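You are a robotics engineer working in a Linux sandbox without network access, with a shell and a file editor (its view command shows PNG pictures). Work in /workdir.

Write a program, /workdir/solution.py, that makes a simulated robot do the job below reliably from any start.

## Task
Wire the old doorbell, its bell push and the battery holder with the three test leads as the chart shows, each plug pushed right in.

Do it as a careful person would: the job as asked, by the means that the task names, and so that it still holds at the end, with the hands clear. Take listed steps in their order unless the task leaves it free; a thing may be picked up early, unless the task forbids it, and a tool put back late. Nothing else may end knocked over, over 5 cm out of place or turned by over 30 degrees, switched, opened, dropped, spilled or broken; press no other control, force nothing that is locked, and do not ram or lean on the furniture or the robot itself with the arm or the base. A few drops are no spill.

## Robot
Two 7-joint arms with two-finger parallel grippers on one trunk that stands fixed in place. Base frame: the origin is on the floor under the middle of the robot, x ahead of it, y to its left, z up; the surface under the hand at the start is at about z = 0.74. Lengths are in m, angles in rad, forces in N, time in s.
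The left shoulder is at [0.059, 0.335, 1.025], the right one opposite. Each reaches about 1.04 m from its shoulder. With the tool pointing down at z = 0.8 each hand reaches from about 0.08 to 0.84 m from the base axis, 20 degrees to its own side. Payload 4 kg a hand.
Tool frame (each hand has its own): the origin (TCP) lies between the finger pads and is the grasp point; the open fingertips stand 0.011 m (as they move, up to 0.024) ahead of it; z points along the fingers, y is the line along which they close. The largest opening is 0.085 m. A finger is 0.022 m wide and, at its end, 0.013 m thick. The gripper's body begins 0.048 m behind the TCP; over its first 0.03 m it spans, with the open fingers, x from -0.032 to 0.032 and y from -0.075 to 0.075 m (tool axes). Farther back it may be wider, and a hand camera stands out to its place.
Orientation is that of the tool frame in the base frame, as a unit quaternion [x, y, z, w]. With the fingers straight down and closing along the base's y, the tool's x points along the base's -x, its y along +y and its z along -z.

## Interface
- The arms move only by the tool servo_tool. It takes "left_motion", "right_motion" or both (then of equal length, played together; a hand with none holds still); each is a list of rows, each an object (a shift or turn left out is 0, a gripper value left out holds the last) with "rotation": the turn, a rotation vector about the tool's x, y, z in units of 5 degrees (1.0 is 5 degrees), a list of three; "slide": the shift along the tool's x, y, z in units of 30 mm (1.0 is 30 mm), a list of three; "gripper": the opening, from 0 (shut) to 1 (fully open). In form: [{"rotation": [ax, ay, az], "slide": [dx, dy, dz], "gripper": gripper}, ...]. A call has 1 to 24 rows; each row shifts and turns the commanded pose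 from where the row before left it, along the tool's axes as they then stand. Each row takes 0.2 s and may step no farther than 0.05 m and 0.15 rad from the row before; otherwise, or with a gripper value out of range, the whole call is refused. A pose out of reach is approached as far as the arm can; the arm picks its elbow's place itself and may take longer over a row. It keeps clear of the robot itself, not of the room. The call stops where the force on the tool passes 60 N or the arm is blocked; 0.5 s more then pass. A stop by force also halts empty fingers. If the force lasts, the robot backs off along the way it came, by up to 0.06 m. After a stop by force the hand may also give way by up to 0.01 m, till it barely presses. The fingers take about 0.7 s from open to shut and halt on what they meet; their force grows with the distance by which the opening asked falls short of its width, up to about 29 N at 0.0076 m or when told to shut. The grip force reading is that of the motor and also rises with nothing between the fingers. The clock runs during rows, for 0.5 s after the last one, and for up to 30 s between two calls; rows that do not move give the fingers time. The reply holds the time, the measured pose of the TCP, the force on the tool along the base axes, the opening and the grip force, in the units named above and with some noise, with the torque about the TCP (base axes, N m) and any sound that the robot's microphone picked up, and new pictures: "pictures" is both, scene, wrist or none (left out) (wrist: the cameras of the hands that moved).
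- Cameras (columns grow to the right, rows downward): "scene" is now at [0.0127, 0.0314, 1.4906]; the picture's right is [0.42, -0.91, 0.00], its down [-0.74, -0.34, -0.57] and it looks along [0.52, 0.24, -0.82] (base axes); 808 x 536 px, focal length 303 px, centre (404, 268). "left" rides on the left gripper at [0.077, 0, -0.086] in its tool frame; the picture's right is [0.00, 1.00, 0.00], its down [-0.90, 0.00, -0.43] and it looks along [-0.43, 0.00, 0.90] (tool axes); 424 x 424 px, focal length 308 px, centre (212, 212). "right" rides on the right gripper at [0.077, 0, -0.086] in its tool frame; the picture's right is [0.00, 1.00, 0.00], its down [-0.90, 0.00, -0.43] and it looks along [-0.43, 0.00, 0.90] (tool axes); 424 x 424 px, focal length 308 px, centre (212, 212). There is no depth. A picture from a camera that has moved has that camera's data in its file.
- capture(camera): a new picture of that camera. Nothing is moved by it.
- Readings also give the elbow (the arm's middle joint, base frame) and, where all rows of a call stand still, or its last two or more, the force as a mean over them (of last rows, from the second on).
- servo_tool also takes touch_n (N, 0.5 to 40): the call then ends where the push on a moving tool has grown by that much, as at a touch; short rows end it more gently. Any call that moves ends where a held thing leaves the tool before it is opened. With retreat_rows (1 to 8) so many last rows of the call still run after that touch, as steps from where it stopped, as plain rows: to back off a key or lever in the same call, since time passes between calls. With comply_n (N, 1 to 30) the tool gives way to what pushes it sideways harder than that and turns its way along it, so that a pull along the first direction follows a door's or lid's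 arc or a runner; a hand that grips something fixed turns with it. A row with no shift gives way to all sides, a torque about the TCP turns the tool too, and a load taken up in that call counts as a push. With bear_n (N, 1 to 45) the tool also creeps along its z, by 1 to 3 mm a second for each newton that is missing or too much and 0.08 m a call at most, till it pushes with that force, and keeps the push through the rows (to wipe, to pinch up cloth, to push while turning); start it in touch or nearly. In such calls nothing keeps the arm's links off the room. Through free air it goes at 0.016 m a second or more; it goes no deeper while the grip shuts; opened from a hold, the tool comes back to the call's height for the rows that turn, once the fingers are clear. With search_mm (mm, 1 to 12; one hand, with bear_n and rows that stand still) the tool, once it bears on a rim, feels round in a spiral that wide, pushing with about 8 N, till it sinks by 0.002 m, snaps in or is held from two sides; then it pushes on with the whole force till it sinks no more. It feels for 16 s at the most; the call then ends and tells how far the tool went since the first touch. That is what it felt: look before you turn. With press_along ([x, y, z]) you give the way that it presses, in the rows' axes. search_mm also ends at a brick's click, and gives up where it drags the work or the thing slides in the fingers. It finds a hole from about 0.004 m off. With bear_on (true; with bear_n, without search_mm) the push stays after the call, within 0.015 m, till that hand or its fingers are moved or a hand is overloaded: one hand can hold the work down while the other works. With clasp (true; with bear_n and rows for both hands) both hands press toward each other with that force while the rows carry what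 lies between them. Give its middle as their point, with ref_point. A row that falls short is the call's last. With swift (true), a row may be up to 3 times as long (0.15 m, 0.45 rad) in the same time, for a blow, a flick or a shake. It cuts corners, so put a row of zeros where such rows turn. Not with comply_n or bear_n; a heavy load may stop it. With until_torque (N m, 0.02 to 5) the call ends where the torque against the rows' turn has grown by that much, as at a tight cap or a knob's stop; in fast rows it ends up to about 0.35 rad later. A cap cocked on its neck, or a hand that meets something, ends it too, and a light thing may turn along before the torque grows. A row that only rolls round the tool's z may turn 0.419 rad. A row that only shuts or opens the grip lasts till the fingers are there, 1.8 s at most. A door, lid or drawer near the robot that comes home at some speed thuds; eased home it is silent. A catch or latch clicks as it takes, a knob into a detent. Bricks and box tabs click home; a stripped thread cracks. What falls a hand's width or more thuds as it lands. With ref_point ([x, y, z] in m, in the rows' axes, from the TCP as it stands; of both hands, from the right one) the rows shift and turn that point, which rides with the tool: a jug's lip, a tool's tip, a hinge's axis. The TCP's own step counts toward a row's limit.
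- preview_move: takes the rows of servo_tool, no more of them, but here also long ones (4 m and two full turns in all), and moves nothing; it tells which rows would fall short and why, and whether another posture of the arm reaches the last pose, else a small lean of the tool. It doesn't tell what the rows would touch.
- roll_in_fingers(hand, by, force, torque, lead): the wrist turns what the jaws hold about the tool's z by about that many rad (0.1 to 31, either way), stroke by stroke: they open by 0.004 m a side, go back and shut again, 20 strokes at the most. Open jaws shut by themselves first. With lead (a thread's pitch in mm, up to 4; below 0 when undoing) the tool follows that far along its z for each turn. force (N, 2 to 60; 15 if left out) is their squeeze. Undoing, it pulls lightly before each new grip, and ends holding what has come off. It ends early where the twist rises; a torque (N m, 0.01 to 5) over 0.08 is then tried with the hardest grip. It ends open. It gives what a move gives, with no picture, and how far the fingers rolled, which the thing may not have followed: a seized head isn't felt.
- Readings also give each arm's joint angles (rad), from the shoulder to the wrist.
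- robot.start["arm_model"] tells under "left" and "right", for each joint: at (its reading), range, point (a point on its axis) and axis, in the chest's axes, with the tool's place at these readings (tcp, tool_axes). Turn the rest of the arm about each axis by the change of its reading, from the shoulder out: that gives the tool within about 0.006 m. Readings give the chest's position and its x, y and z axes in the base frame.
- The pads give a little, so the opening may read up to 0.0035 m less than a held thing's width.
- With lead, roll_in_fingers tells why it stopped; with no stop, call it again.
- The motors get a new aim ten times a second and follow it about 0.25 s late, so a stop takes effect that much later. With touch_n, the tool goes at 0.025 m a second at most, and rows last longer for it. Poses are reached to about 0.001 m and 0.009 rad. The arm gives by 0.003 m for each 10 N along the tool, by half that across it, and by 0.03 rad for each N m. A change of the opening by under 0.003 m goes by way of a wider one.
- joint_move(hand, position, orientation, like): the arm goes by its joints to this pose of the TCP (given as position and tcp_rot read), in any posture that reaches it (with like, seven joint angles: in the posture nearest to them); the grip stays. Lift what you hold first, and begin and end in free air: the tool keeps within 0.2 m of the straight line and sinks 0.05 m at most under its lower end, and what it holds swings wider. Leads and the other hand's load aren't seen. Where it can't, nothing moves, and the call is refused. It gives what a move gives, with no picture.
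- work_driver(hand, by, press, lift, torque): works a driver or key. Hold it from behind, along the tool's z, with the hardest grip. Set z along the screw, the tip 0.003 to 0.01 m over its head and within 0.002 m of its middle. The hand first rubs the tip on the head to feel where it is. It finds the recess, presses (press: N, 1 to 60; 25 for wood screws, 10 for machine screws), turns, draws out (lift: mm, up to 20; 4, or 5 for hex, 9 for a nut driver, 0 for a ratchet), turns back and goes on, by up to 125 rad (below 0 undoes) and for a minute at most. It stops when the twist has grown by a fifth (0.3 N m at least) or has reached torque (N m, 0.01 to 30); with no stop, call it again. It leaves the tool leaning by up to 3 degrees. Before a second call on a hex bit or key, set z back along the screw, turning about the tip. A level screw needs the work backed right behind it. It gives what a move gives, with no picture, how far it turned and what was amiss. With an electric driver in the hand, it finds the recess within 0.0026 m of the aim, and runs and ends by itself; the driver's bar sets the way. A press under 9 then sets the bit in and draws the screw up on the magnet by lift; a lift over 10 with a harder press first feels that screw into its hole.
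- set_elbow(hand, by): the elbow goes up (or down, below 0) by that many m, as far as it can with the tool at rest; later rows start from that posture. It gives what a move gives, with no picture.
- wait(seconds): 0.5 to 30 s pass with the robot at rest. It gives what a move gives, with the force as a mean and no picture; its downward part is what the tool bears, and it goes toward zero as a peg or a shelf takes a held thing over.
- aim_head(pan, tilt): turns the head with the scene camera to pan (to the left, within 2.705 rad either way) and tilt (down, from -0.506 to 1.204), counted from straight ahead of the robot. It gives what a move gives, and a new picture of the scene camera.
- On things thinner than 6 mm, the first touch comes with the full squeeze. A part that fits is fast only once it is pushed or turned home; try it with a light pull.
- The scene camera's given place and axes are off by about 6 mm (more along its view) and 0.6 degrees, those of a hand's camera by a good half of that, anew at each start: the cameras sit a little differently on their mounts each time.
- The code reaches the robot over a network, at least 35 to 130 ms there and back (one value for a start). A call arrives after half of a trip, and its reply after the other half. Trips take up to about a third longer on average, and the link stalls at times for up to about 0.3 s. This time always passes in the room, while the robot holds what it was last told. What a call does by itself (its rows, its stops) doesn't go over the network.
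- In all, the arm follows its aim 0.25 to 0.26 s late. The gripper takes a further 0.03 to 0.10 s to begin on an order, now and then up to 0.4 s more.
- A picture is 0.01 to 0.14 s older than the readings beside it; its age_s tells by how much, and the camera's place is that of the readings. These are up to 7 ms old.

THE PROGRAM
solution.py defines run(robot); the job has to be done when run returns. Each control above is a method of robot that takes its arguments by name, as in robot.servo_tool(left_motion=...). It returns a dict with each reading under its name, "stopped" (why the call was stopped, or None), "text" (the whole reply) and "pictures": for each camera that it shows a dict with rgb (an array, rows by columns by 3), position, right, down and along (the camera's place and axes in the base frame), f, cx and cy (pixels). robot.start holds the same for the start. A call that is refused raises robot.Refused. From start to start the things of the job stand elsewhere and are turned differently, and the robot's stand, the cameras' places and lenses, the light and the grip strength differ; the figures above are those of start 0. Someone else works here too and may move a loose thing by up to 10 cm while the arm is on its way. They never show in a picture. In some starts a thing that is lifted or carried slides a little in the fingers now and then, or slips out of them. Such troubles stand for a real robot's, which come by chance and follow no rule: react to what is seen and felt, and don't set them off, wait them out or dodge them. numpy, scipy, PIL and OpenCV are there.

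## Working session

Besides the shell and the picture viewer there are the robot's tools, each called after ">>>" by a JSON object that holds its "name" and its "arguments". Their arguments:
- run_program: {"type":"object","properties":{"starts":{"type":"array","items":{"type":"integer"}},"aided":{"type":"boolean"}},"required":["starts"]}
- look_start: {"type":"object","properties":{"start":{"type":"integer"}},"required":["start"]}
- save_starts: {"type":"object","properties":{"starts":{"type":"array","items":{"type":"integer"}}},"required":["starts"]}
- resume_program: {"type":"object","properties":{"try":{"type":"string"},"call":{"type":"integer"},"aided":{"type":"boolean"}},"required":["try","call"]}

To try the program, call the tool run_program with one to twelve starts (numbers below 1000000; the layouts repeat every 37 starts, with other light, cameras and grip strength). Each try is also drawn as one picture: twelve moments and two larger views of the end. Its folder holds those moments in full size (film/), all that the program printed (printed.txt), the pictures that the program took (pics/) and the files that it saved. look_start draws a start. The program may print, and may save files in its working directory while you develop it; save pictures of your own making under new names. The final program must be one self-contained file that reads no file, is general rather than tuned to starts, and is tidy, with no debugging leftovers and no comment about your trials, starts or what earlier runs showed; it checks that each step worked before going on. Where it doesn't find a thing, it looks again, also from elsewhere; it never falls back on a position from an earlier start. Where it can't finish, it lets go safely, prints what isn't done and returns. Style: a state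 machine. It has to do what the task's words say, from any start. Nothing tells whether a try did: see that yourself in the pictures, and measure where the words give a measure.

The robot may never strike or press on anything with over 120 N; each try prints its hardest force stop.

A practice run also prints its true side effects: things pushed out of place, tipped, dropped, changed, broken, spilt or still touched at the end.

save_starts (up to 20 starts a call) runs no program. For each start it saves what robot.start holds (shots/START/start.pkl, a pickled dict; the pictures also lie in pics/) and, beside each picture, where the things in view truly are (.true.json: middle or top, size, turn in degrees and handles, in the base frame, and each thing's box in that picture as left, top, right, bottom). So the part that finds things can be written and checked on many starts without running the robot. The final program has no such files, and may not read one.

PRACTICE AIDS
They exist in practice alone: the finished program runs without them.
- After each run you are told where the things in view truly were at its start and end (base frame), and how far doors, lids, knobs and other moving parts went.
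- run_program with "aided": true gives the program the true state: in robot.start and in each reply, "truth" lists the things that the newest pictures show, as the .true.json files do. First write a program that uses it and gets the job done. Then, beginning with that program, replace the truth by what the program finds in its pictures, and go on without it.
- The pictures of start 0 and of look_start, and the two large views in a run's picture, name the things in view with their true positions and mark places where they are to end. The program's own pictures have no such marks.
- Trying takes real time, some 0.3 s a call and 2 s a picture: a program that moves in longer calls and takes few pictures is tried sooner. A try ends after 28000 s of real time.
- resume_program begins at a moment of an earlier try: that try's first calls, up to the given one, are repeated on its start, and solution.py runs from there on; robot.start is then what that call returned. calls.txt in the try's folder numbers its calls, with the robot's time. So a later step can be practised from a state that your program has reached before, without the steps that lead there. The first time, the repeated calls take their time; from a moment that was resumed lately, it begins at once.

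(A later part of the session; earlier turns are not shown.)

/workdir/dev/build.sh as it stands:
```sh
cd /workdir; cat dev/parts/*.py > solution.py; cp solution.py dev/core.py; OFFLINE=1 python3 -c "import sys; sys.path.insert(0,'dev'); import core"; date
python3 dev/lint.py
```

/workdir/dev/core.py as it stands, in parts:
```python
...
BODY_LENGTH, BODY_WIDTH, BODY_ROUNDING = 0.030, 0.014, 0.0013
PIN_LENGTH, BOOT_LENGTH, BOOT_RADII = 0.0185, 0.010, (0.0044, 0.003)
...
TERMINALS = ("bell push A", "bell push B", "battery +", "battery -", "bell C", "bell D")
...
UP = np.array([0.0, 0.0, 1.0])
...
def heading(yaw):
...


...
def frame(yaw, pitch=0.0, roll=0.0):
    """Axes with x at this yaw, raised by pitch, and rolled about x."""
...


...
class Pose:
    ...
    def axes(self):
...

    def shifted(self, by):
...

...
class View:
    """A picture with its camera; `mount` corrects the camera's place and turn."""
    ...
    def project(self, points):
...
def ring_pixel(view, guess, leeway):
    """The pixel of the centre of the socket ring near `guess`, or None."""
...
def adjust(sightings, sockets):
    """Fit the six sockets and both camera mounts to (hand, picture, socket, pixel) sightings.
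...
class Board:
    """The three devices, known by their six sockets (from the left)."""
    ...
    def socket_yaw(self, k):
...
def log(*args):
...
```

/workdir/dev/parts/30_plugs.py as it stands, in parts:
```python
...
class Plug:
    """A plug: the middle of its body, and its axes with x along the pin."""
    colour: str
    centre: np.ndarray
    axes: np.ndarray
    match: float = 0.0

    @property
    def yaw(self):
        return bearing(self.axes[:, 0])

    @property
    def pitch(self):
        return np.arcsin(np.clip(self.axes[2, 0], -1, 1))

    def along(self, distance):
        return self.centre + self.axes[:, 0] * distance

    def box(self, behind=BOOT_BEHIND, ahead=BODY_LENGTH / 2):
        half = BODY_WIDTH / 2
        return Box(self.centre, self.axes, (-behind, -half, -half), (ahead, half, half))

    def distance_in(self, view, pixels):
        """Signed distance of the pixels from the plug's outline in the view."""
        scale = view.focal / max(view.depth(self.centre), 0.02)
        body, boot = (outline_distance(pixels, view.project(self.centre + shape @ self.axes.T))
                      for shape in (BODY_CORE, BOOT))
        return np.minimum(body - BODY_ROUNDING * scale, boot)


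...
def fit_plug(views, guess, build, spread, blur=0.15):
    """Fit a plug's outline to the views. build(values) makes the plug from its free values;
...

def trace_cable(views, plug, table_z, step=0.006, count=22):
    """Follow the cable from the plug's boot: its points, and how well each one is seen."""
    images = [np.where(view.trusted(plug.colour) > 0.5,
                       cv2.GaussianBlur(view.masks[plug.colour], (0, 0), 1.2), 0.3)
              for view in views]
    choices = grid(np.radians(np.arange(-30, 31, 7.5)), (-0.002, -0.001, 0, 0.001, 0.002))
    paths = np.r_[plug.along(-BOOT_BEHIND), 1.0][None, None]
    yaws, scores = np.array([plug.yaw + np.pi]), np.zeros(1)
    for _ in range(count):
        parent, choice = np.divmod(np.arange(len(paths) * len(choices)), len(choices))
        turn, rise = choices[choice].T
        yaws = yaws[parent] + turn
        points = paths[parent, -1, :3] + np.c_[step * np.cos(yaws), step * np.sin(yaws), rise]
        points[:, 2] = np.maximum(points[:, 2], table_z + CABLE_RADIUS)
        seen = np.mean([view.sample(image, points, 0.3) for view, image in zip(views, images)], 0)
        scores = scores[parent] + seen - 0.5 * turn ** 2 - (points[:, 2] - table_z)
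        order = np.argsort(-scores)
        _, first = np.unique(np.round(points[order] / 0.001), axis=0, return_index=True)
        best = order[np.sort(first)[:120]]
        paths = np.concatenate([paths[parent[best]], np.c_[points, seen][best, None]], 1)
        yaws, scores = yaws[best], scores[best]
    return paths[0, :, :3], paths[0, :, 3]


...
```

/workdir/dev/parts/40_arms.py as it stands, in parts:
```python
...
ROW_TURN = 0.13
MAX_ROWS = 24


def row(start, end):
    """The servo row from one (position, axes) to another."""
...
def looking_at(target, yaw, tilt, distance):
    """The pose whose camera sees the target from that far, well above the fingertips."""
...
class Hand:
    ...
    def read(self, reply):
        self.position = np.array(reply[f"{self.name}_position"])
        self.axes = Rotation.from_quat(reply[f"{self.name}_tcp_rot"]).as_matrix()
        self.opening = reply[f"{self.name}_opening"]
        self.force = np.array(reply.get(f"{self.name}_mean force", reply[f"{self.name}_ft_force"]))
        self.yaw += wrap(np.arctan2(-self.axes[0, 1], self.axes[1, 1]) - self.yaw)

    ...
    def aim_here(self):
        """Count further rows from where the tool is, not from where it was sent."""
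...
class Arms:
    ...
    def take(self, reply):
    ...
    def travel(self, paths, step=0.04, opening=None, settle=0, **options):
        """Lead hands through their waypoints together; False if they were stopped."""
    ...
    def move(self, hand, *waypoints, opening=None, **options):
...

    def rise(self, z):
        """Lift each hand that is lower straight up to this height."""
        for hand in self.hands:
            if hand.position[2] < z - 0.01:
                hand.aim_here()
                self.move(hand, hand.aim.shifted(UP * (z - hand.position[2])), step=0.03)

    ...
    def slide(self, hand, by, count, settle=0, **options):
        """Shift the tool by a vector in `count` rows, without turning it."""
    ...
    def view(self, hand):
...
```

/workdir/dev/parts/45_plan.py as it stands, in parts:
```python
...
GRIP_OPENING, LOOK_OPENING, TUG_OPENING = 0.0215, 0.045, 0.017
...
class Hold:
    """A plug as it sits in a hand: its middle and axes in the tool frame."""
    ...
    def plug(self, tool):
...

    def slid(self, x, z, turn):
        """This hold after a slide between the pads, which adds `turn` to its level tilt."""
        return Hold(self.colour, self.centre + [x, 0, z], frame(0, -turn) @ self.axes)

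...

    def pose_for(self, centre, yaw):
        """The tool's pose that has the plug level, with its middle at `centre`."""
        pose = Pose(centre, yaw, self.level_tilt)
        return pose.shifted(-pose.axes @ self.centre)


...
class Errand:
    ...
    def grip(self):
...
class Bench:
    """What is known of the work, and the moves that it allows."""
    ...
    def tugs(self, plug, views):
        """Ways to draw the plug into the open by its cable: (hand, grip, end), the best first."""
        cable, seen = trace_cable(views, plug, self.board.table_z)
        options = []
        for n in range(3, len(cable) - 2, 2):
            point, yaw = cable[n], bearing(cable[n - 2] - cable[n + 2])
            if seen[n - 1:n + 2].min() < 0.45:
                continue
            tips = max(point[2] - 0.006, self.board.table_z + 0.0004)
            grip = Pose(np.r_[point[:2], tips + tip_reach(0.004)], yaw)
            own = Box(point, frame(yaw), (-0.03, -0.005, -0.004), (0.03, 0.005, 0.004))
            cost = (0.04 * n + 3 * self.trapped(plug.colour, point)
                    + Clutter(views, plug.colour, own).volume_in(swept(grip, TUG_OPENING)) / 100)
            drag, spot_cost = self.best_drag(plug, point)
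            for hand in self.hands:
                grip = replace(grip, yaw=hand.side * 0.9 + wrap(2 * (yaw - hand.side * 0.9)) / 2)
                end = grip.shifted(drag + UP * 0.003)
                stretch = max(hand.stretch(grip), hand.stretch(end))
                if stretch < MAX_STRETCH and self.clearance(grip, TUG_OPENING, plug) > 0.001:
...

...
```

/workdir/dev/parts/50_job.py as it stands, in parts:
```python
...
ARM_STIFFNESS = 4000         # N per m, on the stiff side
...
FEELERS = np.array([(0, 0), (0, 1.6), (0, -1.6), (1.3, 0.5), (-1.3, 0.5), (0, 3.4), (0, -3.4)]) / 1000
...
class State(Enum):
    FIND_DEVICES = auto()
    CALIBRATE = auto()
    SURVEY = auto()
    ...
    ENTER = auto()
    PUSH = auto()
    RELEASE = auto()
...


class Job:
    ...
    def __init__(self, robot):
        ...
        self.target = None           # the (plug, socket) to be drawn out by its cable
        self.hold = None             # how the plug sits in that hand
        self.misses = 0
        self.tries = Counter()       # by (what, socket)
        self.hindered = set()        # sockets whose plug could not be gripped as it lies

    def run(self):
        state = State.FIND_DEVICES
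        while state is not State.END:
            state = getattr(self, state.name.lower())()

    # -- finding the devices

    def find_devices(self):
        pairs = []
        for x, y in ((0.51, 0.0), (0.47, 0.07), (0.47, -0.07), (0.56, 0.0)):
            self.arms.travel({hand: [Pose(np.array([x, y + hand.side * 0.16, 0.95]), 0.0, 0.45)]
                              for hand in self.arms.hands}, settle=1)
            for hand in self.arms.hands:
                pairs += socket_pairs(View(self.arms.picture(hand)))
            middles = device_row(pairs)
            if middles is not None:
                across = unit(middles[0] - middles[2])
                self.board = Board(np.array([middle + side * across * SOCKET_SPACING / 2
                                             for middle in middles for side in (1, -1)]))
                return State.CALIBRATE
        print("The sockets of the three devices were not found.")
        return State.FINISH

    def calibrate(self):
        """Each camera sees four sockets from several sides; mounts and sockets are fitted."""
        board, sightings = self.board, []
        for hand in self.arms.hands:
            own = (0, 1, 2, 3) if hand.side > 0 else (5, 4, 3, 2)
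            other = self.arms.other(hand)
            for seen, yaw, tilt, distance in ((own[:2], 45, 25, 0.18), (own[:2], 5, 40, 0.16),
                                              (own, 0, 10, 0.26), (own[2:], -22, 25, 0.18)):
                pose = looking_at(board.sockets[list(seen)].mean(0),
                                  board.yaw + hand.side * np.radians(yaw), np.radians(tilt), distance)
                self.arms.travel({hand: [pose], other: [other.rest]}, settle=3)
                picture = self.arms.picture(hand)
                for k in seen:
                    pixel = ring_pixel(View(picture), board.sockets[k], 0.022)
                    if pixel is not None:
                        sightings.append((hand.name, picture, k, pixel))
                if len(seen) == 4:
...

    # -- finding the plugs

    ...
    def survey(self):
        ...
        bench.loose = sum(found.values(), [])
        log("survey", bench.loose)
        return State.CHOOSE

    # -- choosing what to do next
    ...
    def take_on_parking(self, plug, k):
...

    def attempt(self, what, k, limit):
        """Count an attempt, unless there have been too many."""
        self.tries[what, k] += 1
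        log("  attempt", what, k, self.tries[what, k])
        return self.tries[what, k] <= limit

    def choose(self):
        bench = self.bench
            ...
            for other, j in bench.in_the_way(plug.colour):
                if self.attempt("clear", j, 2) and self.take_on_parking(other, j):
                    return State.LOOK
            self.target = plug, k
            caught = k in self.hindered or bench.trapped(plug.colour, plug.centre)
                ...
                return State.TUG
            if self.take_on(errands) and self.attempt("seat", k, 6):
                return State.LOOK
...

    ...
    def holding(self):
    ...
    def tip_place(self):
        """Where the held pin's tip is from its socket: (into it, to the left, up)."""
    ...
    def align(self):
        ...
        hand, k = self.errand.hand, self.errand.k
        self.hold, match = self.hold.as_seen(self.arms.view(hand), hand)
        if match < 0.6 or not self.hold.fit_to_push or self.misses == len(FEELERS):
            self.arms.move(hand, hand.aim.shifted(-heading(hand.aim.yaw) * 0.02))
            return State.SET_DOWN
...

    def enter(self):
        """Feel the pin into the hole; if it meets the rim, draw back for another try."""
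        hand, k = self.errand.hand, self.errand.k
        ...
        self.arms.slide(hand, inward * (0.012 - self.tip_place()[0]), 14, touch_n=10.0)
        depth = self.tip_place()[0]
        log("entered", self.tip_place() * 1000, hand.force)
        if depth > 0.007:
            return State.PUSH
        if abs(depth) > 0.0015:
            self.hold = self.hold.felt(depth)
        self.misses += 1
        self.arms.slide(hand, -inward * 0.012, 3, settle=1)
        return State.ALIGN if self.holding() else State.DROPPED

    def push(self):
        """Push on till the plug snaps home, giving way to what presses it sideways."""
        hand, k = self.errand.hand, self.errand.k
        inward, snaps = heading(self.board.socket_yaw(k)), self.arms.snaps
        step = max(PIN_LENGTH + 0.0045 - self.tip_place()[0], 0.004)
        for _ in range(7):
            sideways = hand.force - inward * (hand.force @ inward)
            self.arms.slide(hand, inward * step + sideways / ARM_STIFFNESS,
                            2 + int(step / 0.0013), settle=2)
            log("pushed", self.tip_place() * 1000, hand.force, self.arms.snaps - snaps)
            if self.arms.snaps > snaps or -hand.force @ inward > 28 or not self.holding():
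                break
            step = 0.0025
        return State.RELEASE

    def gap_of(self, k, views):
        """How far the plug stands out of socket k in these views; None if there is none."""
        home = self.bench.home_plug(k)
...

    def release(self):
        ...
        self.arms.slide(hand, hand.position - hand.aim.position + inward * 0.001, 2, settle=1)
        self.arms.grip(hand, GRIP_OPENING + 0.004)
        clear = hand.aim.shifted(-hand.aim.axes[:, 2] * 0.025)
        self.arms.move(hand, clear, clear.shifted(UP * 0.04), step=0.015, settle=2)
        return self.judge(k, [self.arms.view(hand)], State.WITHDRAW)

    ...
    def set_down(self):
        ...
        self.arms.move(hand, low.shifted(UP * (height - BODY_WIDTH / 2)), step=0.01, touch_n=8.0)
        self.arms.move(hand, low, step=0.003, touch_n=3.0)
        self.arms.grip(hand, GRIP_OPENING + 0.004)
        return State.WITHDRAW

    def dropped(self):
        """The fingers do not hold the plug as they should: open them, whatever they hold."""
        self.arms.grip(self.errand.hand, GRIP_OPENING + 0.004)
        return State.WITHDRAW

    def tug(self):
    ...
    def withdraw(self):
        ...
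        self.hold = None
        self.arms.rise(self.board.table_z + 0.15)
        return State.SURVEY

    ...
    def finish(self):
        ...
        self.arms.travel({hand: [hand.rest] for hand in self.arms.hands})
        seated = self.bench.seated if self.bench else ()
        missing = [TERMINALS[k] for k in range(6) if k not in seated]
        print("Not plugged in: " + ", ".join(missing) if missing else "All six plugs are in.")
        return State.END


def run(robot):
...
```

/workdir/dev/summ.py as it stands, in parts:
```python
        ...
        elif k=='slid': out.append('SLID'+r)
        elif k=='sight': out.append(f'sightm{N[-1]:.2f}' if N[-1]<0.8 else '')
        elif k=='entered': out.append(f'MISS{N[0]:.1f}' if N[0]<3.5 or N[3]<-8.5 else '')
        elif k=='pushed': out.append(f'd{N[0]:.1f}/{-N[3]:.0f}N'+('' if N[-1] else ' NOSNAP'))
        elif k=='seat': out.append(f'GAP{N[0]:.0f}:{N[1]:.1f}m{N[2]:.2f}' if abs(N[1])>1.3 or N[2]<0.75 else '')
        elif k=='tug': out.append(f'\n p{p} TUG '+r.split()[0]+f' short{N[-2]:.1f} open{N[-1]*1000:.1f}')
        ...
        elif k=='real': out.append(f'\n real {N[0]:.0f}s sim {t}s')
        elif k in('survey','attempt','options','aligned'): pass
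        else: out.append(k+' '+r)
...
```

View /workdir/view/a.png

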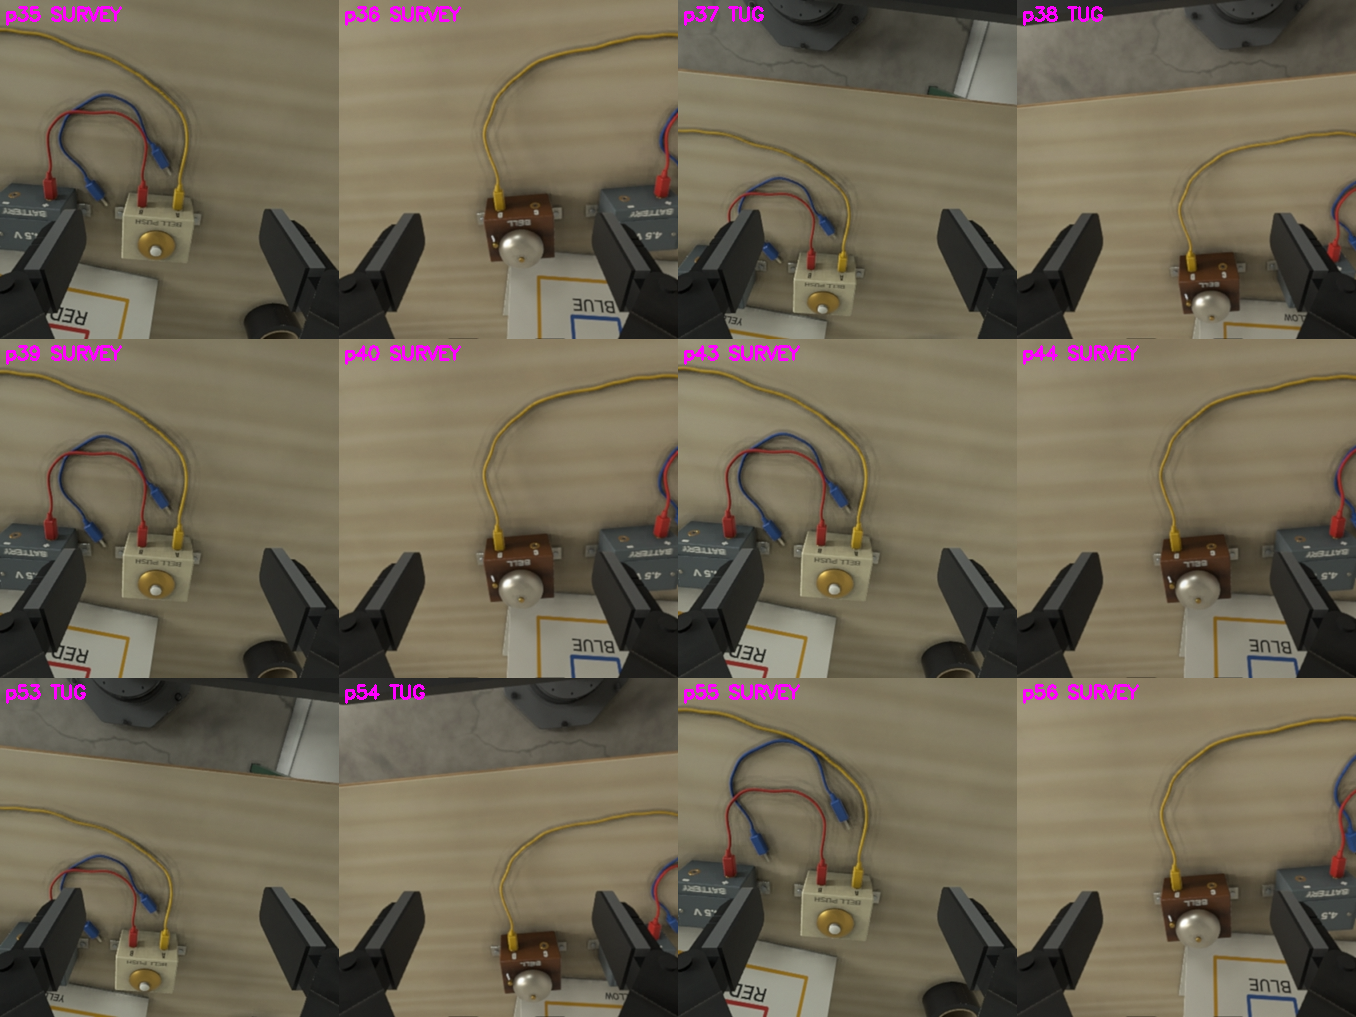

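```bash
cd /workdir && python3 - <<'E'
import re
def sub(path, old, new):
    s=open(path).read()
    assert s.count(old)==1, (path, s.count(old), old[:60])
    open(path,'w').write(s.replace(old,new))
def between(path, a, b, new):
    s=open(path).read()
    i=s.index(a); j=s.index(b,i)
    open(path,'w').write(s[:i]+new+s[j:])
A='dev/parts/40_arms.py'; P='dev/parts/45_plan.py'; J='dev/parts/50_job.py'
sub(A,'MAX_ROWS = 24\n','MAX_ROWS = 24\n# Joint angles with the elbow up and out, and the wrist free to turn to its own side.\nEASY_POSTURE = np.array([-0.6, 0.45, -1.0, 1.6, 0.4, 1.3, 2.4])\n')
sub(A,'''        self.opening = reply[f"{self.name}_opening"]
''','''        self.opening = reply[f"{self.name}_opening"]
        self.joints = np.array(reply[f"{self.name}_joint angles"])
''')
sub(A,'''    def rise(self, z):''','''    def limber(self, hand):
        """Take an arm to rest by its joints, in the easy posture; False if it cannot."""
        turn = Rotation.from_matrix(hand.rest.axes).as_quat()
        try:
            self.take(self.robot.joint_move(hand=hand.name, position=hand.rest.position.tolist(),
                                            orientation=turn.tolist(), like=EASY_POSTURE.tolist()))
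        except self.robot.Refused as refusal:
            log("limber refused", str(refusal))
            return False
        hand.aim_here()
        log("limber", hand.name, hand.joints, hand.position)
        return np.abs(hand.joints - EASY_POSTURE).max() < 1.2

    def rise(self, z):''')
between(P,'    def slid(self, x, z, turn):','    @property\n    def level_tilt','''    def has_slid(self, view, tool):
        """Whether the hand's own camera shows the plug's ends elsewhere than in this hold."""
        def plug_after(slide):
            return Hold(self.colour, self.centre + slide[:3], frame(0, slide[3]) @ self.axes).plug(tool)

        def ends(plug):
            corners = np.array([(BODY_LENGTH, 0, BODY_WIDTH), (-BODY_LENGTH, 0, -BODY_WIDTH)]) / 2
            return view.project(plug.centre + corners @ plug.axes.T)[:, 1]

        held = self.plug(tool)
        seen = fit_plug([view], held, plug_after, (0.003, 0.0005, 0.003, 0.08), blur=0.001)
        log("sight", ends(seen) - ends(held), seen.match)
        return seen.match < 0.6 or np.abs(ends(seen) - ends(held)).max() > 4.5

''')
between(P,'    @property\n    def fit_to_push','    def pose_for','')
sub(P,'cable, seen = trace_cable(views, plug, self.board.table_z)','cable, seen = trace_cable(views, plug, self.board.table_z)')
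sub('dev/parts/30_plugs.py','step=0.006, count=22','step=0.006, count=30')

sub(J,'    FIND_DEVICES = auto()','    LIMBER = auto()\n    FIND_DEVICES = auto()')
between(J,'    def run(self):','    def find_devices','''    def run(self):
        state = State.LIMBER
        while state is not State.END:
            try:
                state = getattr(self, state.name.lower())()
            except self.arms.robot.Refused as refusal:
                print(f"A call was refused in the step {state.name}: {refusal}")
                state = self.after_refusal(state)
        seated = self.bench.seated if self.bench else ()
        missing = [TERMINALS[k] for k in range(6) if k not in seated]
        print("Not plugged in: " + ", ".join(missing) if missing else "All six plugs are in.")

    def attempt(self, what, k, limit):
        """Count an attempt, unless there have been too many."""
        self.tries[what, k] += 1
        log("  attempt", what, k, self.tries[what, k])
        return self.tries[what, k] <= limit

    def after_refusal(self, state):
        """Put down what is held, then begin anew from a look at the table, or give up."""
        for hand in self.arms.hands:
            hand.aim_here()
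        if state is State.FINISH or not self.attempt("refusal", None, 8):
            return State.END
        if self.hold is not None:
            return State.LET_GO if state in (State.SET_DOWN, State.PUSH, State.RELEASE) else State.SET_DOWN
        return State.WITHDRAW if self.bench and self.tries["refusal", None] < 6 else State.FINISH

    def limber(self):
        """Bring both arms into the posture from which they reach furthest round."""
        for hand in self.arms.hands:
            if not self.arms.limber(hand):
                self.arms.move(hand, hand.rest.shifted(UP * 0.08))
                self.arms.limber(hand)
        return State.SURVEY if self.bench else State.FIND_DEVICES

    # -- finding the devices

''')
between(J,'    def attempt(self, what, k, limit):\n        """Count an attempt, unless there have been too many."""\n        self.tries[what, k] += 1\n        log("  attempt", what, k, self.tries[what, k])\n        return self.tries[what, k] <= limit\n\n    def choose','    def choose','')
between(J,'    def calibrate(self):','    # -- finding the plugs','''    def sight_sockets(self, hand, swing):
        """Show one hand's camera its four nearest sockets from several sides."""
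        board, other, sightings = self.board, self.arms.other(hand), []
        own = (0, 1, 2, 3) if hand.side > 0 else (5, 4, 3, 2)
        for seen, yaw, tilt, distance in ((own[:2], 45, 25, 0.18), (own[:2], 5, 40, 0.16),
                                          (own, 0, 10, 0.26), (own[2:], -22, 25, 0.18)):
            pose = looking_at(board.sockets[list(seen)].mean(0),
                              board.yaw + hand.side * np.radians(yaw + swing), np.radians(tilt), distance)
            self.arms.travel({hand: [pose], other: [other.rest]}, settle=3)
            picture = self.arms.picture(hand)
            for k in seen:
                pixel = ring_pixel(View(picture), board.sockets[k], 0.022)
                if pixel is not None:
                    sightings.append((hand.name, picture, k, pixel))
            if len(seen) == 4:
                hand.table_colour = np.median(picture["rgb"][:150].reshape(-1, 3), axis=0)
        self.arms.move(hand, hand.aim.shifted(UP * 0.04))
        return sightings

    def calibrate(self):
        """Fit the sockets and the cameras' mounts; look from more sides till the fit is sound."""
        sightings = []
        for swing in (0, 12, -8):
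            for hand in self.arms.hands:
                sightings += self.sight_sockets(hand, swing)
            if len(sightings) < 14:
                continue
            sockets, mounts, errors = adjust(sightings, self.board.sockets)
            log("calibration", sockets[[0, 5]], (sockets[:, 2] * 1000).round(1), len(errors), errors.max())
            good = Counter((name, k) for (name, _, k, _), error in zip(sightings, errors) if error < 1.0)
            if len(good) == 8 and min(good.values()) >= 2:
                self.board = Board(sockets)
                self.bench = Bench(self.board, self.arms.hands)
                for hand in self.arms.hands:
                    hand.mount = mounts[hand.name]
                return State.SURVEY
        print("The sockets could not be measured.")
        return State.FIND_DEVICES if self.attempt("calibrate", None, 1) else State.FINISH

''')
sub(J,'''        log("survey", bench.loose)
''','''        log("survey", bench.loose)
        log("joints", [h.joints for h in self.arms.hands])
''')
sub(J,'''                if self.attempt("clear", j, 2) and self.take_on_parking(other, j):
                    return State.LOOK
''','''                if self.attempt("clear", j, 3):
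                    self.target = other, j
                    return State.LOOK if self.take_on_parking(other, j) else State.TUG
''')
sub(J,'self.attempt("seat", k, 6)','self.attempt("seat", k, 8)')
between(J,'        self.hold, match = self.hold.as_seen','            self.arms.move(hand, hand.aim.shifted(-heading','''        if self.misses == len(FEELERS) or self.hold.has_slid(self.arms.view(hand), hand):
''')
between(J,'        depth = self.tip_place()[0]\n','    def gap_of','''        log("entered", self.tip_place() * 1000, hand.force)
        return State.PUSH if self.tip_place()[0] > 0.0035 else State.DRAW_BACK

    def draw_back(self):
        """The pin has missed the hole: take it off the socket for another try."""
        self.misses += 1
        inward = heading(self.board.socket_yaw(self.errand.k))
        self.arms.slide(self.errand.hand, -inward * (self.tip_place()[0] + 0.012), 4, settle=1)
        return State.ALIGN if self.holding() else State.LET_GO

    def push(self):
        """Push on till the plug snaps home, giving way to what presses it sideways."""
        hand, k = self.errand.hand, self.errand.k
        inward, snaps = heading(self.board.socket_yaw(k)), self.arms.snaps
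        step = max(PIN_LENGTH + 0.0045 - self.tip_place()[0], 0.004)
        for _ in range(7):
            sideways = hand.force - inward * (hand.force @ inward)
            self.arms.slide(hand, inward * min(step, 0.013) + sideways / ARM_STIFFNESS,
                            2 + int(min(step, 0.013) / 0.0013), settle=2)
            log("pushed", self.tip_place() * 1000, hand.force, self.arms.snaps - snaps)
            if self.arms.snaps > snaps or -hand.force @ inward > 28 or not self.holding():
                break
            step = max(step - 0.013, 0.0025)
        return State.RELEASE if self.tip_place()[0] > 0.009 else State.DRAW_BACK

''')
sub(J,'''"""Feel the pin into the hole; if it meets the rim, draw back for another try."""''','''"""Feel the pin into the hole."""''')
s=open(J).read()
s=s.replace('DROPPED','LET_GO').replace('    PUSH = auto()','    DRAW_BACK = auto()\n    PUSH = auto()')
s=s.replace('''    def dropped(self):
        """The fingers do not hold the plug as they should: open them, whatever they hold."""
        self.arms.grip(self.errand.hand, GRIP_OPENING + 0.004)
        return State.WITHDRAW
''','''    def let_go(self):
        self.hold = None
        self.arms.grip(self.errand.hand, GRIP_OPENING + 0.004)
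        return State.WITHDRAW
''').replace('''        self.arms.move(hand, low, step=0.003, touch_n=3.0)
        self.arms.grip(hand, GRIP_OPENING + 0.004)
        return State.WITHDRAW
''','''        self.arms.move(hand, low, step=0.003, touch_n=3.0)
        return State.LET_GO
''').replace('''        seated = self.bench.seated if self.bench else ()
        missing = [TERMINALS[k] for k in range(6) if k not in seated]
        print("Not plugged in: " + ", ".join(missing) if missing else "All six plugs are in.")
        return State.END''','''        return State.END''').replace('''        self.arms.grip(hand, GRIP_OPENING + 0.004)
        clear = hand.aim''','''        self.arms.grip(hand, GRIP_OPENING + 0.004)
        self.hold = None
        clear = hand.aim''').replace('''        self.hold = None
        self.arms.rise(self.board.table_z + 0.15)
        return State.SURVEY''','''        self.arms.rise(self.board.table_z + 0.15)
        return State.SURVEY''')
open(J,'w').write(s)
s=open('dev/summ.py').read()
s=s.replace("out.append(f'sightm{N[-1]:.2f}' if N[-1]<0.8 else '')","out.append('SLID'+r if N[-1]<0.7 or max(abs(N[0]),abs(N[1]))>4.5 else '')").replace("'options','aligned')","'options','aligned','joints','limber')").replace("out.append(f'd{N[0]:.1f}/{-N[3]:.0f}N'+('' if N[-1] else ' NOSNAP'))","out.append(('' if -N[3]<22 else f'{-N[3]:.0f}N') if N[-1] else f'NOSNAP{N[0]:.1f}/{-N[3]:.0f}N')").replace("if abs(N[1])>1.3 or N[2]<0.75","if abs(N[1])>1.7 or N[2]<0.72")
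open('dev/summ.py','w').write(s)
E
sh dev/build.sh
```

```text
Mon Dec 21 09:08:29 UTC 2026
unused: []
unused members: []
```

>>> {"name": "run_program", "arguments": {"starts": [19,4,14,16,18,27,9,11,12,17,21,26]}}

```text
start 19: the program ran to its end; ended at 507 s after 284 calls; force stops 0; side effects: none; picture: runs/016_start19/film.png
truly, at the start (base frame, m): red test lead middle [0.497, -0.141, 0.743]; red test plug middle [0.601, -0.107, 0.747], turned -105.0 degrees; red test plug middle [0.574, -0.221, 0.747], turned -104.0 degrees; blue test lead middle [0.584, -0.032, 0.743]; blue test plug middle [0.653, 0.058, 0.747], turned -71.0 degrees; blue test plug middle [0.693, -0.055, 0.747], turned -71.0 degrees; yellow test lead middle [0.498, -0.231, 0.742]; yellow test plug middle [0.578, 0.036, 0.747], turned -74.0 degrees; yellow test plug middle [0.684, -0.438, 0.747], turned -77.0 degrees
truly, at the end (base frame, m): red test lead middle [0.627, 0.025, 0.758]; red test plug middle [0.712, 0.083, 0.776], turned -90.0 degrees; red test plug middle [0.712, -0.053, 0.776], turned -90.0 degrees; blue test lead middle [0.619, -0.177, 0.764]; blue test plug middle [0.712, -0.107, 0.776], turned -90.0 degrees; blue test plug middle [0.712, -0.243, 0.776], turned -90.0 degrees; yellow test lead middle [0.563, -0.068, 0.75]; yellow test plug middle [0.713, 0.137, 0.776], turned -90.0 degrees; yellow test plug middle [0.712, -0.297, 0.776], turned -90.0 degrees; wiring chart middle [0.995, -0.01, 0.873], turned -83.0 degrees
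All six plugs are in.

start 4: the program ran to its end; ended at 358 s after 192 calls; force stops 0; side effects: none; picture: runs/016_start4/film.png
truly, at the start (base frame, m): red test lead middle [0.441, -0.116, 0.743]; red test plug middle [0.551, -0.097, 0.747], turned -113.0 degrees; red test plug middle [0.504, -0.208, 0.747], turned -113.0 degrees; blue test lead middle [0.443, 0.077, 0.743]; blue test plug middle [0.544, 0.119, 0.747], turned -100.0 degrees; blue test plug middle [0.523, 0.001, 0.747], turned -100.0 degrees; yellow test lead middle [0.417, -0.08, 0.742]; yellow test plug middle [0.562, 0.155, 0.747], turned -93.0 degrees; yellow test plug middle [0.539, -0.329, 0.747], turned -93.0 degrees; wiring chart middle [0.839, 0.038, 0.873], turned -99.0 degrees
truly, at the end (base frame, m): red test lead middle [0.521, 0.065, 0.765]; red test plug middle [0.612, 0.133, 0.776], turned -90.0 degrees; red test plug middle [0.612, -0.003, 0.776], turned -90.0 degrees; blue test lead middle [0.522, -0.125, 0.764]; blue test plug middle [0.612, -0.057, 0.776], turned -90.0 degrees; blue test plug middle [0.612, -0.193, 0.776], turned -90.0 degrees; yellow test lead middle [0.459, -0.038, 0.751]; yellow test plug middle [0.612, 0.187, 0.776], turned -90.0 degrees; yellow test plug middle [0.612, -0.247, 0.776], turned -90.0 degrees
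All six plugs are in.

start 14: the program ran to its end; ended at 352 s after 200 calls; force stops 0; side effects: none; picture: runs/016_start14/film.png
truly, at the start (base frame, m): red test lead middle [0.336, -0.171, 0.745]; red test plug middle [0.418, -0.098, 0.747], turned -81.0 degrees; red test plug middle [0.437, -0.216, 0.747], turned -81.0 degrees; blue test lead middle [0.388, 0.104, 0.745]; blue test plug middle [0.5, 0.109, 0.747], turned -120.0 degrees; blue test plug middle [0.438, 0.011, 0.747], turned -116.0 degrees; yellow test lead middle [0.385, -0.028, 0.742]; yellow test plug middle [0.531, 0.206, 0.747], turned -93.0 degrees; yellow test plug middle [0.505, -0.278, 0.747], turned -93.0 degrees; wiring chart middle [0.804, -0.084, 0.873], turned -94.0 degrees
truly, at the end (base frame, m): red test lead middle [0.471, 0.015, 0.765]; red test plug middle [0.563, 0.083, 0.776], turned -90.0 degrees; red test plug middle [0.562, -0.053, 0.776], turned -90.0 degrees; blue test lead middle [0.472, -0.175, 0.765]; blue test plug middle [0.562, -0.107, 0.776], turned -90.0 degrees; blue test plug middle [0.562, -0.243, 0.776], turned -90.0 degrees; yellow test lead middle [0.417, -0.062, 0.751]; yellow test plug middle [0.563, 0.137, 0.776], turned -90.0 degrees; yellow test plug middle [0.562, -0.297, 0.776], turned -90.0 degrees
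All six plugs are in.

start 16: the program ran to its end; ended at 384 s after 221 calls; force stops 0; side effects: none; picture: runs/016_start16/film.png
truly, at the start (base frame, m): red test lead middle [0.474, -0.173, 0.745]; red test plug middle [0.581, -0.145, 0.747], turned -108.0 degrees; red test plug middle [0.545, -0.258, 0.747], turned -107.0 degrees; blue test lead middle [0.515, 0.037, 0.743]; blue test plug middle [0.588, 0.119, 0.747], turned -74.0 degrees; blue test plug middle [0.62, 0.004, 0.747], turned -74.0 degrees; yellow test lead middle [0.502, -0.208, 0.743]; yellow test plug middle [0.588, 0.056, 0.747], turned -80.0 degrees; yellow test plug middle [0.679, -0.421, 0.747], turned -79.0 degrees
truly, at the end (base frame, m): red test lead middle [0.571, 0.015, 0.765]; red test plug middle [0.662, 0.083, 0.776], turned -90.0 degrees; red test plug middle [0.662, -0.053, 0.776], turned -90.0 degrees; blue test lead middle [0.573, -0.174, 0.761]; blue test plug middle [0.662, -0.107, 0.776], turned -90.0 degrees; blue test plug middle [0.662, -0.243, 0.776], turned -90.0 degrees; yellow test lead middle [0.54, -0.069, 0.753]; yellow test plug middle [0.663, 0.137, 0.776], turned -90.0 degrees; yellow test plug middle [0.662, -0.297, 0.776], turned -90.0 degrees
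All six plugs are in.

start 18: the program ran to its end; ended at 408 s after 236 calls; force stops 0; side effects: none; picture: runs/016_start18/film.png
truly, at the start (base frame, m): red test lead middle [0.467, -0.164, 0.743]; red test plug middle [0.566, -0.116, 0.747], turned -97.0 degrees; red test plug middle [0.552, -0.236, 0.747], turned -97.0 degrees; blue test lead middle [0.48, 0.007, 0.743]; blue test plug middle [0.584, 0.041, 0.747], turned -105.0 degrees; blue test plug middle [0.554, -0.075, 0.747], turned -105.0 degrees; yellow test lead middle [0.378, -0.111, 0.742]; yellow test plug middle [0.476, 0.148, 0.747], turned -82.0 degrees; yellow test plug middle [0.544, -0.333, 0.747], turned -82.0 degrees; wiring chart middle [0.866, -0.063, 0.873], turned -105.0 degrees
truly, at the end (base frame, m): red test lead middle [0.522, 0.017, 0.765]; red test plug middle [0.612, 0.083, 0.776], turned -90.0 degrees; red test plug middle [0.612, -0.053, 0.776], turned -90.0 degrees; blue test lead middle [0.522, -0.175, 0.765]; blue test plug middle [0.612, -0.107, 0.776], turned -90.0 degrees; blue test plug middle [0.612, -0.243, 0.776], turned -90.0 degrees; yellow test lead middle [0.45, -0.076, 0.752]; yellow test plug middle [0.612, 0.137, 0.776], turned -90.0 degrees; yellow test plug middle [0.612, -0.297, 0.776], turned -90.0 degrees
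All six plugs are in.

start 27: the program ran to its end; ended at 369 s after 206 calls; force stops 0; side effects: none; picture: runs/016_start27/film.png
truly, at the start (base frame, m): red test lead middle [0.429, 0.008, 0.744]; red test plug middle [0.538, -0.005, 0.747], turned -131.0 degrees; red test plug middle [0.463, -0.099, 0.747], turned -130.0 degrees; blue test lead middle [0.465, 0.058, 0.743]; blue test plug middle [0.508, 0.159, 0.747], turned -56.0 degrees; blue test plug middle [0.575, 0.059, 0.747], turned -56.0 degrees; yellow test lead middle [0.381, -0.14, 0.743]; yellow test plug middle [0.501, 0.111, 0.747], turned -87.0 degrees; yellow test plug middle [0.528, -0.375, 0.747], turned -87.0 degrees
truly, at the end (base frame, m): red test lead middle [0.471, 0.065, 0.765]; red test plug middle [0.562, 0.133, 0.776], turned -90.0 degrees; red test plug middle [0.563, -0.003, 0.776], turned -90.0 degrees; blue test lead middle [0.474, -0.129, 0.76]; blue test plug middle [0.562, -0.057, 0.776], turned -90.0 degrees; blue test plug middle [0.562, -0.193, 0.776], turned -90.0 degrees; yellow test lead middle [0.439, -0.004, 0.752]; yellow test plug middle [0.562, 0.187, 0.776], turned -90.0 degrees; yellow test plug middle [0.562, -0.247, 0.776], turned -90.0 degrees
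All six plugs are in.

start 9: the program ran to its end; ended at 367 s after 209 calls; force stops 0; side effects: none; picture: runs/016_start9/film.png
truly, at the start (base frame, m): red test lead middle [0.518, -0.046, 0.743]; red test plug middle [0.61, 0.016, 0.747], turned -89.0 degrees; red test plug middle [0.613, -0.104, 0.747], turned -89.0 degrees; blue test lead middle [0.593, 0.197, 0.743]; blue test plug middle [0.678, 0.268, 0.747], turned -83.0 degrees; blue test plug middle [0.692, 0.148, 0.747], turned -83.0 degrees; yellow test lead middle [0.46, 0.044, 0.742]; yellow test plug middle [0.607, 0.279, 0.747], turned -93.0 degrees; yellow test plug middle [0.579, -0.206, 0.747], turned -93.0 degrees
truly, at the end (base frame, m): red test lead middle [0.621, 0.165, 0.764]; red test plug middle [0.712, 0.233, 0.776], turned -90.0 degrees; red test plug middle [0.713, 0.097, 0.776], turned -90.0 degrees; blue test lead middle [0.622, -0.025, 0.765]; blue test plug middle [0.713, 0.043, 0.776], turned -90.0 degrees; blue test plug middle [0.712, -0.093, 0.776], turned -90.0 degrees; yellow test lead middle [0.558, 0.062, 0.751]; yellow test plug middle [0.713, 0.287, 0.776], turned -90.0 degrees; yellow test plug middle [0.712, -0.147, 0.776], turned -90.0 degrees
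All six plugs are in.

start 11: the program ran to its end; ended at 317 s after 185 calls; force stops 0; side effects: none; picture: runs/016_start11/film.png
truly, at the start (base frame, m): red test lead middle [0.433, -0.172, 0.743]; red test plug middle [0.544, -0.17, 0.747], turned -122.0 degrees; red test plug middle [0.481, -0.272, 0.747], turned -122.0 degrees; blue test lead middle [0.447, -0.01, 0.743]; blue test plug middle [0.549, 0.033, 0.747], turned -100.0 degrees; blue test plug middle [0.528, -0.085, 0.747], turned -100.0 degrees; yellow test lead middle [0.424, 0.014, 0.743]; yellow test plug middle [0.533, 0.268, 0.747], turned -84.0 degrees; yellow test plug middle [0.58, -0.214, 0.747], turned -85.0 degrees
truly, at the end (base frame, m): red test lead middle [0.521, 0.015, 0.765]; red test plug middle [0.612, 0.083, 0.776], turned -90.0 degrees; red test plug middle [0.612, -0.053, 0.776], turned -90.0 degrees; blue test lead middle [0.522, -0.175, 0.765]; blue test plug middle [0.612, -0.107, 0.776], turned -90.0 degrees; blue test plug middle [0.612, -0.243, 0.776], turned -90.0 degrees; yellow test lead middle [0.459, -0.075, 0.75]; yellow test plug middle [0.612, 0.137, 0.776], turned -90.0 degrees; yellow test plug middle [0.612, -0.297, 0.776], turned -90.0 degrees
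All six plugs are in.

start 12: the program ran to its end; ended at 295 s after 173 calls; force stops 0; side effects: none; picture: runs/016_start12/film.png
truly, at the start (base frame, m): red test lead middle [0.548, 0.015, 0.743]; red test plug middle [0.636, 0.082, 0.747], turned -85.0 degrees; red test plug middle [0.646, -0.037, 0.747], turned -85.0 degrees; blue test lead middle [0.488, 0.069, 0.744]; blue test plug middle [0.573, 0.139, 0.747], turned -84.0 degrees; blue test plug middle [0.586, 0.019, 0.747], turned -84.0 degrees; yellow test lead middle [0.467, 0.09, 0.742]; yellow test plug middle [0.649, 0.299, 0.747], turned -102.0 degrees; yellow test plug middle [0.547, -0.175, 0.747], turned -102.0 degrees
truly, at the end (base frame, m): red test lead middle [0.571, 0.115, 0.764]; red test plug middle [0.662, 0.183, 0.776], turned -90.0 degrees; red test plug middle [0.662, 0.047, 0.776], turned -90.0 degrees; blue test lead middle [0.572, -0.075, 0.765]; blue test plug middle [0.662, -0.007, 0.776], turned -90.0 degrees; blue test plug middle [0.662, -0.143, 0.776], turned -90.0 degrees; yellow test lead middle [0.507, 0.03, 0.75]; yellow test plug middle [0.662, 0.237, 0.776], turned -90.0 degrees; yellow test plug middle [0.662, -0.197, 0.776], turned -90.0 degrees
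All six plugs are in.

start 17: the program ran to its end; ended at 518 s after 307 calls; force stops 0; side effects: none; picture: runs/016_start17/film.png
truly, at the start (base frame, m): red test lead middle [0.489, -0.053, 0.745]; red test plug middle [0.599, -0.062, 0.747], turned -127.0 degrees; red test plug middle [0.527, -0.158, 0.747], turned -127.0 degrees; blue test lead middle [0.492, 0.025, 0.743]; blue test plug middle [0.532, 0.128, 0.747], turned -54.0 degrees; blue test plug middle [0.602, 0.03, 0.747], turned -54.0 degrees; yellow test lead middle [0.448, 0.037, 0.742]; yellow test plug middle [0.597, 0.27, 0.747], turned -94.0 degrees; yellow test plug middle [0.566, -0.214, 0.747], turned -94.0 degrees
truly, at the end (base frame, m): red test lead middle [0.571, 0.065, 0.765]; red test plug middle [0.662, 0.133, 0.776], turned -90.0 degrees; red test plug middle [0.662, -0.003, 0.776], turned -90.0 degrees; blue test lead middle [0.572, -0.128, 0.758]; blue test plug middle [0.662, -0.057, 0.776], turned -90.0 degrees; blue test plug middle [0.661, -0.193, 0.776], turned -90.0 degrees; yellow test lead middle [0.516, -0.04, 0.75]; yellow test plug middle [0.663, 0.187, 0.776], turned -90.0 degrees; yellow test plug middle [0.662, -0.247, 0.776], turned -90.0 degrees
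All six plugs are in.

start 21: the program ran to its end; ended at 370 s after 213 calls; force stops 0; side effects: none; picture: runs/016_start21/film.png
truly, at the start (base frame, m): red test lead middle [0.393, -0.076, 0.744]; red test plug middle [0.452, 0.018, 0.747], turned -65.0 degrees; red test plug middle [0.504, -0.093, 0.747], turned -67.0 degrees; blue test lead middle [0.436, 0.055, 0.743]; blue test plug middle [0.528, 0.116, 0.747], turned -90.0 degrees; blue test plug middle [0.528, -0.004, 0.747], turned -90.0 degrees; yellow test lead middle [0.356, 0.159, 0.742]; yellow test plug middle [0.437, 0.424, 0.747], turned -78.0 degrees; yellow test plug middle [0.537, -0.051, 0.747], turned -78.0 degrees; wiring chart middle [0.802, 0.169, 0.873], turned -72.0 degrees
truly, at the end (base frame, m): red test lead middle [0.472, 0.165, 0.76]; red test plug middle [0.562, 0.233, 0.776], turned -90.0 degrees; red test plug middle [0.562, 0.097, 0.776], turned -89.0 degrees; blue test lead middle [0.472, -0.025, 0.765]; blue test plug middle [0.563, 0.043, 0.776], turned -90.0 degrees; blue test plug middle [0.562, -0.093, 0.776], turned -90.0 degrees; yellow test lead middle [0.439, 0.047, 0.752]; yellow test plug middle [0.563, 0.287, 0.776], turned -90.0 degrees; yellow test plug middle [0.562, -0.147, 0.776], turned -90.0 degrees
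All six plugs are in.

start 26: the program ran to its end; ended at 308 s after 180 calls; force stops 0; side effects: none; picture: runs/016_start26/film.png
truly, at the start (base frame, m): red test lead middle [0.519, -0.001, 0.743]; red test plug middle [0.628, 0.018, 0.747], turned -113.0 degrees; red test plug middle [0.581, -0.092, 0.747], turned -113.0 degrees; blue test lead middle [0.427, 0.147, 0.743]; blue test plug middle [0.537, 0.152, 0.747], turned -120.0 degrees; blue test plug middle [0.478, 0.048, 0.747], turned -120.0 degrees; yellow test lead middle [0.467, 0.035, 0.743]; yellow test plug middle [0.609, 0.273, 0.747], turned -92.0 degrees; yellow test plug middle [0.592, -0.212, 0.747], turned -92.0 degrees; wiring chart middle [0.856, 0.117, 0.873], turned -90.0 degrees
truly, at the end (base frame, m): red test lead middle [0.572, 0.115, 0.764]; red test plug middle [0.662, 0.183, 0.776], turned -90.0 degrees; red test plug middle [0.662, 0.047, 0.776], turned -90.0 degrees; blue test lead middle [0.573, -0.075, 0.76]; blue test plug middle [0.662, -0.007, 0.776], turned -90.0 degrees; blue test plug middle [0.662, -0.143, 0.776], turned -90.0 degrees; yellow test lead middle [0.539, 0.038, 0.753]; yellow test plug middle [0.663, 0.237, 0.776], turned -90.0 degrees; yellow test plug middle [0.662, -0.197, 0.776], turned -90.0 degrees
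All six plugs are in.
```

```bash
cd /workdir && mkdir -p dev/keep && cp solution.py dev/keep/v016.py && python3 dev/summ.py 16 | cut -c1-900; grep -h limber runs/016_start{19,4,14,9}/log.txt | cut -c1-200; grep -h " joints " runs/016_*/log.txt | sed 's/.*joints //; s/[][]//g' | python3 -c "
import sys,numpy as np
np.set_printoptions(precision=2,suppress=True,linewidth=200)
a=np.array([l.split() for l in sys.stdin],float)
print(a.min(0));print(np.median(a,0));print(a.max(0))"
```

```text
016_start11 cal n20 e0.31 | p12 yy6>0L14 NOSNAP12.3/24N NOSNAP14.4/23N 23N | p18 yy6>5R14 | p24 ry-32>1R14 | p30 ry-68>2R14 | p36 by-10>4R14 | p42 by35>3L14 | real 496s sim 317s | All six plugs are in.
016_start12 cal n20 e0.10 | p12 yy-11>0L14 | p18 yy-11>5R14 | p24 by5>4R14 | p30 by77>3L14 sh2 | p36 ry12>1L14 | p42 ry-15>2R14 | real 439s sim 295s | All six plugs are in.
016_start14 cal n20 e0.22 | p12 yy-2>0L14 | p18 yy-3>5R14 | p24 by-20>4R14 PARK touch | p28 ry10>1L14 | p34 ry-71>2R14 | p40 by-36>4R14 sh2 | p46 by49>3L14 | real 567s sim 352s | All six plugs are in.
016_start16 cal n20 e0.13 | p12 yy11>5R14 | p18 yy11>0L14 | p24 by16>4L14 PARK | p28 ry-62>1R20 | p34 ry-79>2R14 | p40 by10>4R14 h1044 sh-13 cov touch | p46 TUG <b short-0.1 open2.9 | p48 by2>4R14 cov | p54 by49>3L20 | real 665s sim 384s | All six plugs are in.
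016_start17 cal n20 e0.32 | p12 yy-4>0L14 | p18 yy-3>5R14 touch MISS0.4 touch MISS0.3 NOSNAP15.5/20N | p26 by36>4L14 PARK touch | p30 ry-40>1L14 | p36 ry-70>2R14 touch touch | p44 TUG <b short1.0 open2.8 | p46 by84>4R14 h1126 sh-13 lift touch | p52 TUG <b short0.9 open3.7 | p54 by71>4R14 h6 sh-13 SLID[7.3 3.2] 0.9249 touch | p59 by15>4R14 | p65 by88>3L14 h651 sh2 lift cov touch | p71 TUG <b short3.0 open3.1 touch | p73 by81>3L14 h809 sh2 lift cov touch | p79 TUG <b short4.3 open3.2 | p81 by106>3L14 | real 944s sim 518s | All six plugs are in.
016_start18 cal n20 e0.34 | p12 yy9>5R14 | p18 yy9>0L14 | p24 by-15>4R14 PARK | p28 ry-6>1R14 PARK | p32 by-31>4R14 | p40 TUG <b short-0.2 open2.7 | p42 by63>3L14 h6 sh2 lift | p50 TUG <r short0.2 open3.3 | p52 ry8>1L14 | p58 ry-53>2R14 | real 655s sim 408s | All six plugs are in.
016_start19 cal n20 e0.20 | p12 yy13>5R14 | p18 yy14>0L14 h111 sh2 lift cov | p24 by19>4R14 PARK touch | p28 ry-37>1R14 PARK | p32 by-6>4R14 | p38 by56>3R14 | p46 TUG <r short0.0 open3.1 | p48 ry-80>1R26 h422 sh2 lift | p54 TUG <r short0.3 open3.4 | p56 ry-81>1R26 h246 sh-4 lift cov touch | p62 TUG <r short1.2 open2.9 | p64 ry-67>1L14 | p70 ry-52>2R14 !stopped in row 8 (left hand): the arm was blocked (upper arm on something outside); the co None !stopped in row 2 (left hand): the arm was blocked (upper arm on something outside); the co None !stopped in row 14 (left hand): the arm was blocked (upper arm on something outside); the c None !stopped in row 2 (left hand): the arm was blocked (upper arm on something outside); the co None | real 826s sim 507s | All six plugs are in.
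016_start21 cal n20 e0.17 | p12 yy13>0L14 | p18 yy12>5L14 | p24 ry28>1L14 h428 sh2 lift | p28 ry28>1L14 PARK h205 sh13 lift touch | p32 by0>4L14 | p38 by34>3L14 | p44 ry44>1L14 z0.7517p1 touch MISS1.0 | p51 ry-46>2R14 | real 623s sim 370s | All six plugs are in.
016_start26 cal n20 e0.29 | p12 yy-2>0L14 | p18 yy-3>5R14 | p24 ry-23>1L14 | p30 ry-57>2R14 | p36 by9>4R14 | p42 by45>3L14 | real 511s sim 308s | All six plugs are in.
016_start27 cal n20 e0.15 | p12 yy4>5R14 | p18 yy3>0L14 sh2 | p26 TUG <b short-0.3 open3.3 | p28 by12>4L14 PARK | p32 ry-10>1R14 | p38 ry-58>2R14 | p44 by-0>4R14 sh2 | p50 by49>3L14 | real 633s sim 369s | All six plugs are in.
016_start4 cal n20 e0.15 | p12 yy-3>5R14 | p18 yy-2>0L14 | p24 by-11>4R14 PARK | p28 ry-24>1L14 | p34 ry-68>2R14 | p40 by-32>4R14 NOSNAP15.0/20N | p46 by43>3L14 | real 580s sim 358s | All six plugs are in.
016_start9 cal n20 e0.27 | p12 yy-4>5R14 | p18 yy-4>0L14 h135 sh-13 lift | p22 by6>4L14 PARK touch | p26 yy-5>0L14 | p32 ry2>1L14 touch | p38 ry-67>2L14 | p44 by-6>4R20 | p50 by48>3L14 | real 606s sim 367s | All six plugs are in.
[1 4s p0] limber left [-0.8 0.3 -1.1 1.7 0.3 1.2 2.6] [0.4 0.3 1.0]
[2 19s p0] limber right [-0.9 0.3 -1.1 1.7 0.3 1.3 2.6] [0.4 -0.3 1.0]
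[1 4s p0] limber left [-0.8 0.3 -1.0 1.7 0.3 1.2 2.6] [0.4 0.3 1.0]
[2 20s p0] limber right [-0.9 0.3 -1.1 1.8 0.3 1.2 2.6] [0.4 -0.3 1.0]
[1 4s p0] limber left [-0.9 0.3 -1.1 1.7 0.3 1.2 2.6] [0.4 0.3 1.0]
[2 12s p0] limber right [-0.9 0.3 -1.1 1.7 0.3 1.3 2.6] [0.4 -0.3 1.0]
[1 3s p0] limber left [-0.9 0.3 -1.1 1.8 0.3 1.2 2.6] [0.4 0.3 1.0]
[2 5s p0] limber right [-0.9 0.3 -1.1 1.8 0.3 1.2 2.6] [0.4 -0.3 1.0]
[-0.6  0.3 -1.6  1.   0.2  1.2  2.1 -0.5  0.3 -1.4  1.   0.2 -1.3 -0. ]
[-0.1  0.6 -1.   1.4  0.5  1.4  2.2 -0.3  0.6 -0.9  1.4  0.5  1.4  2.4]
[ 0.   1.  -0.8  1.7  1.1  1.8  2.6  1.2  0.8  1.5  1.8  2.9  1.6  2.7]
```

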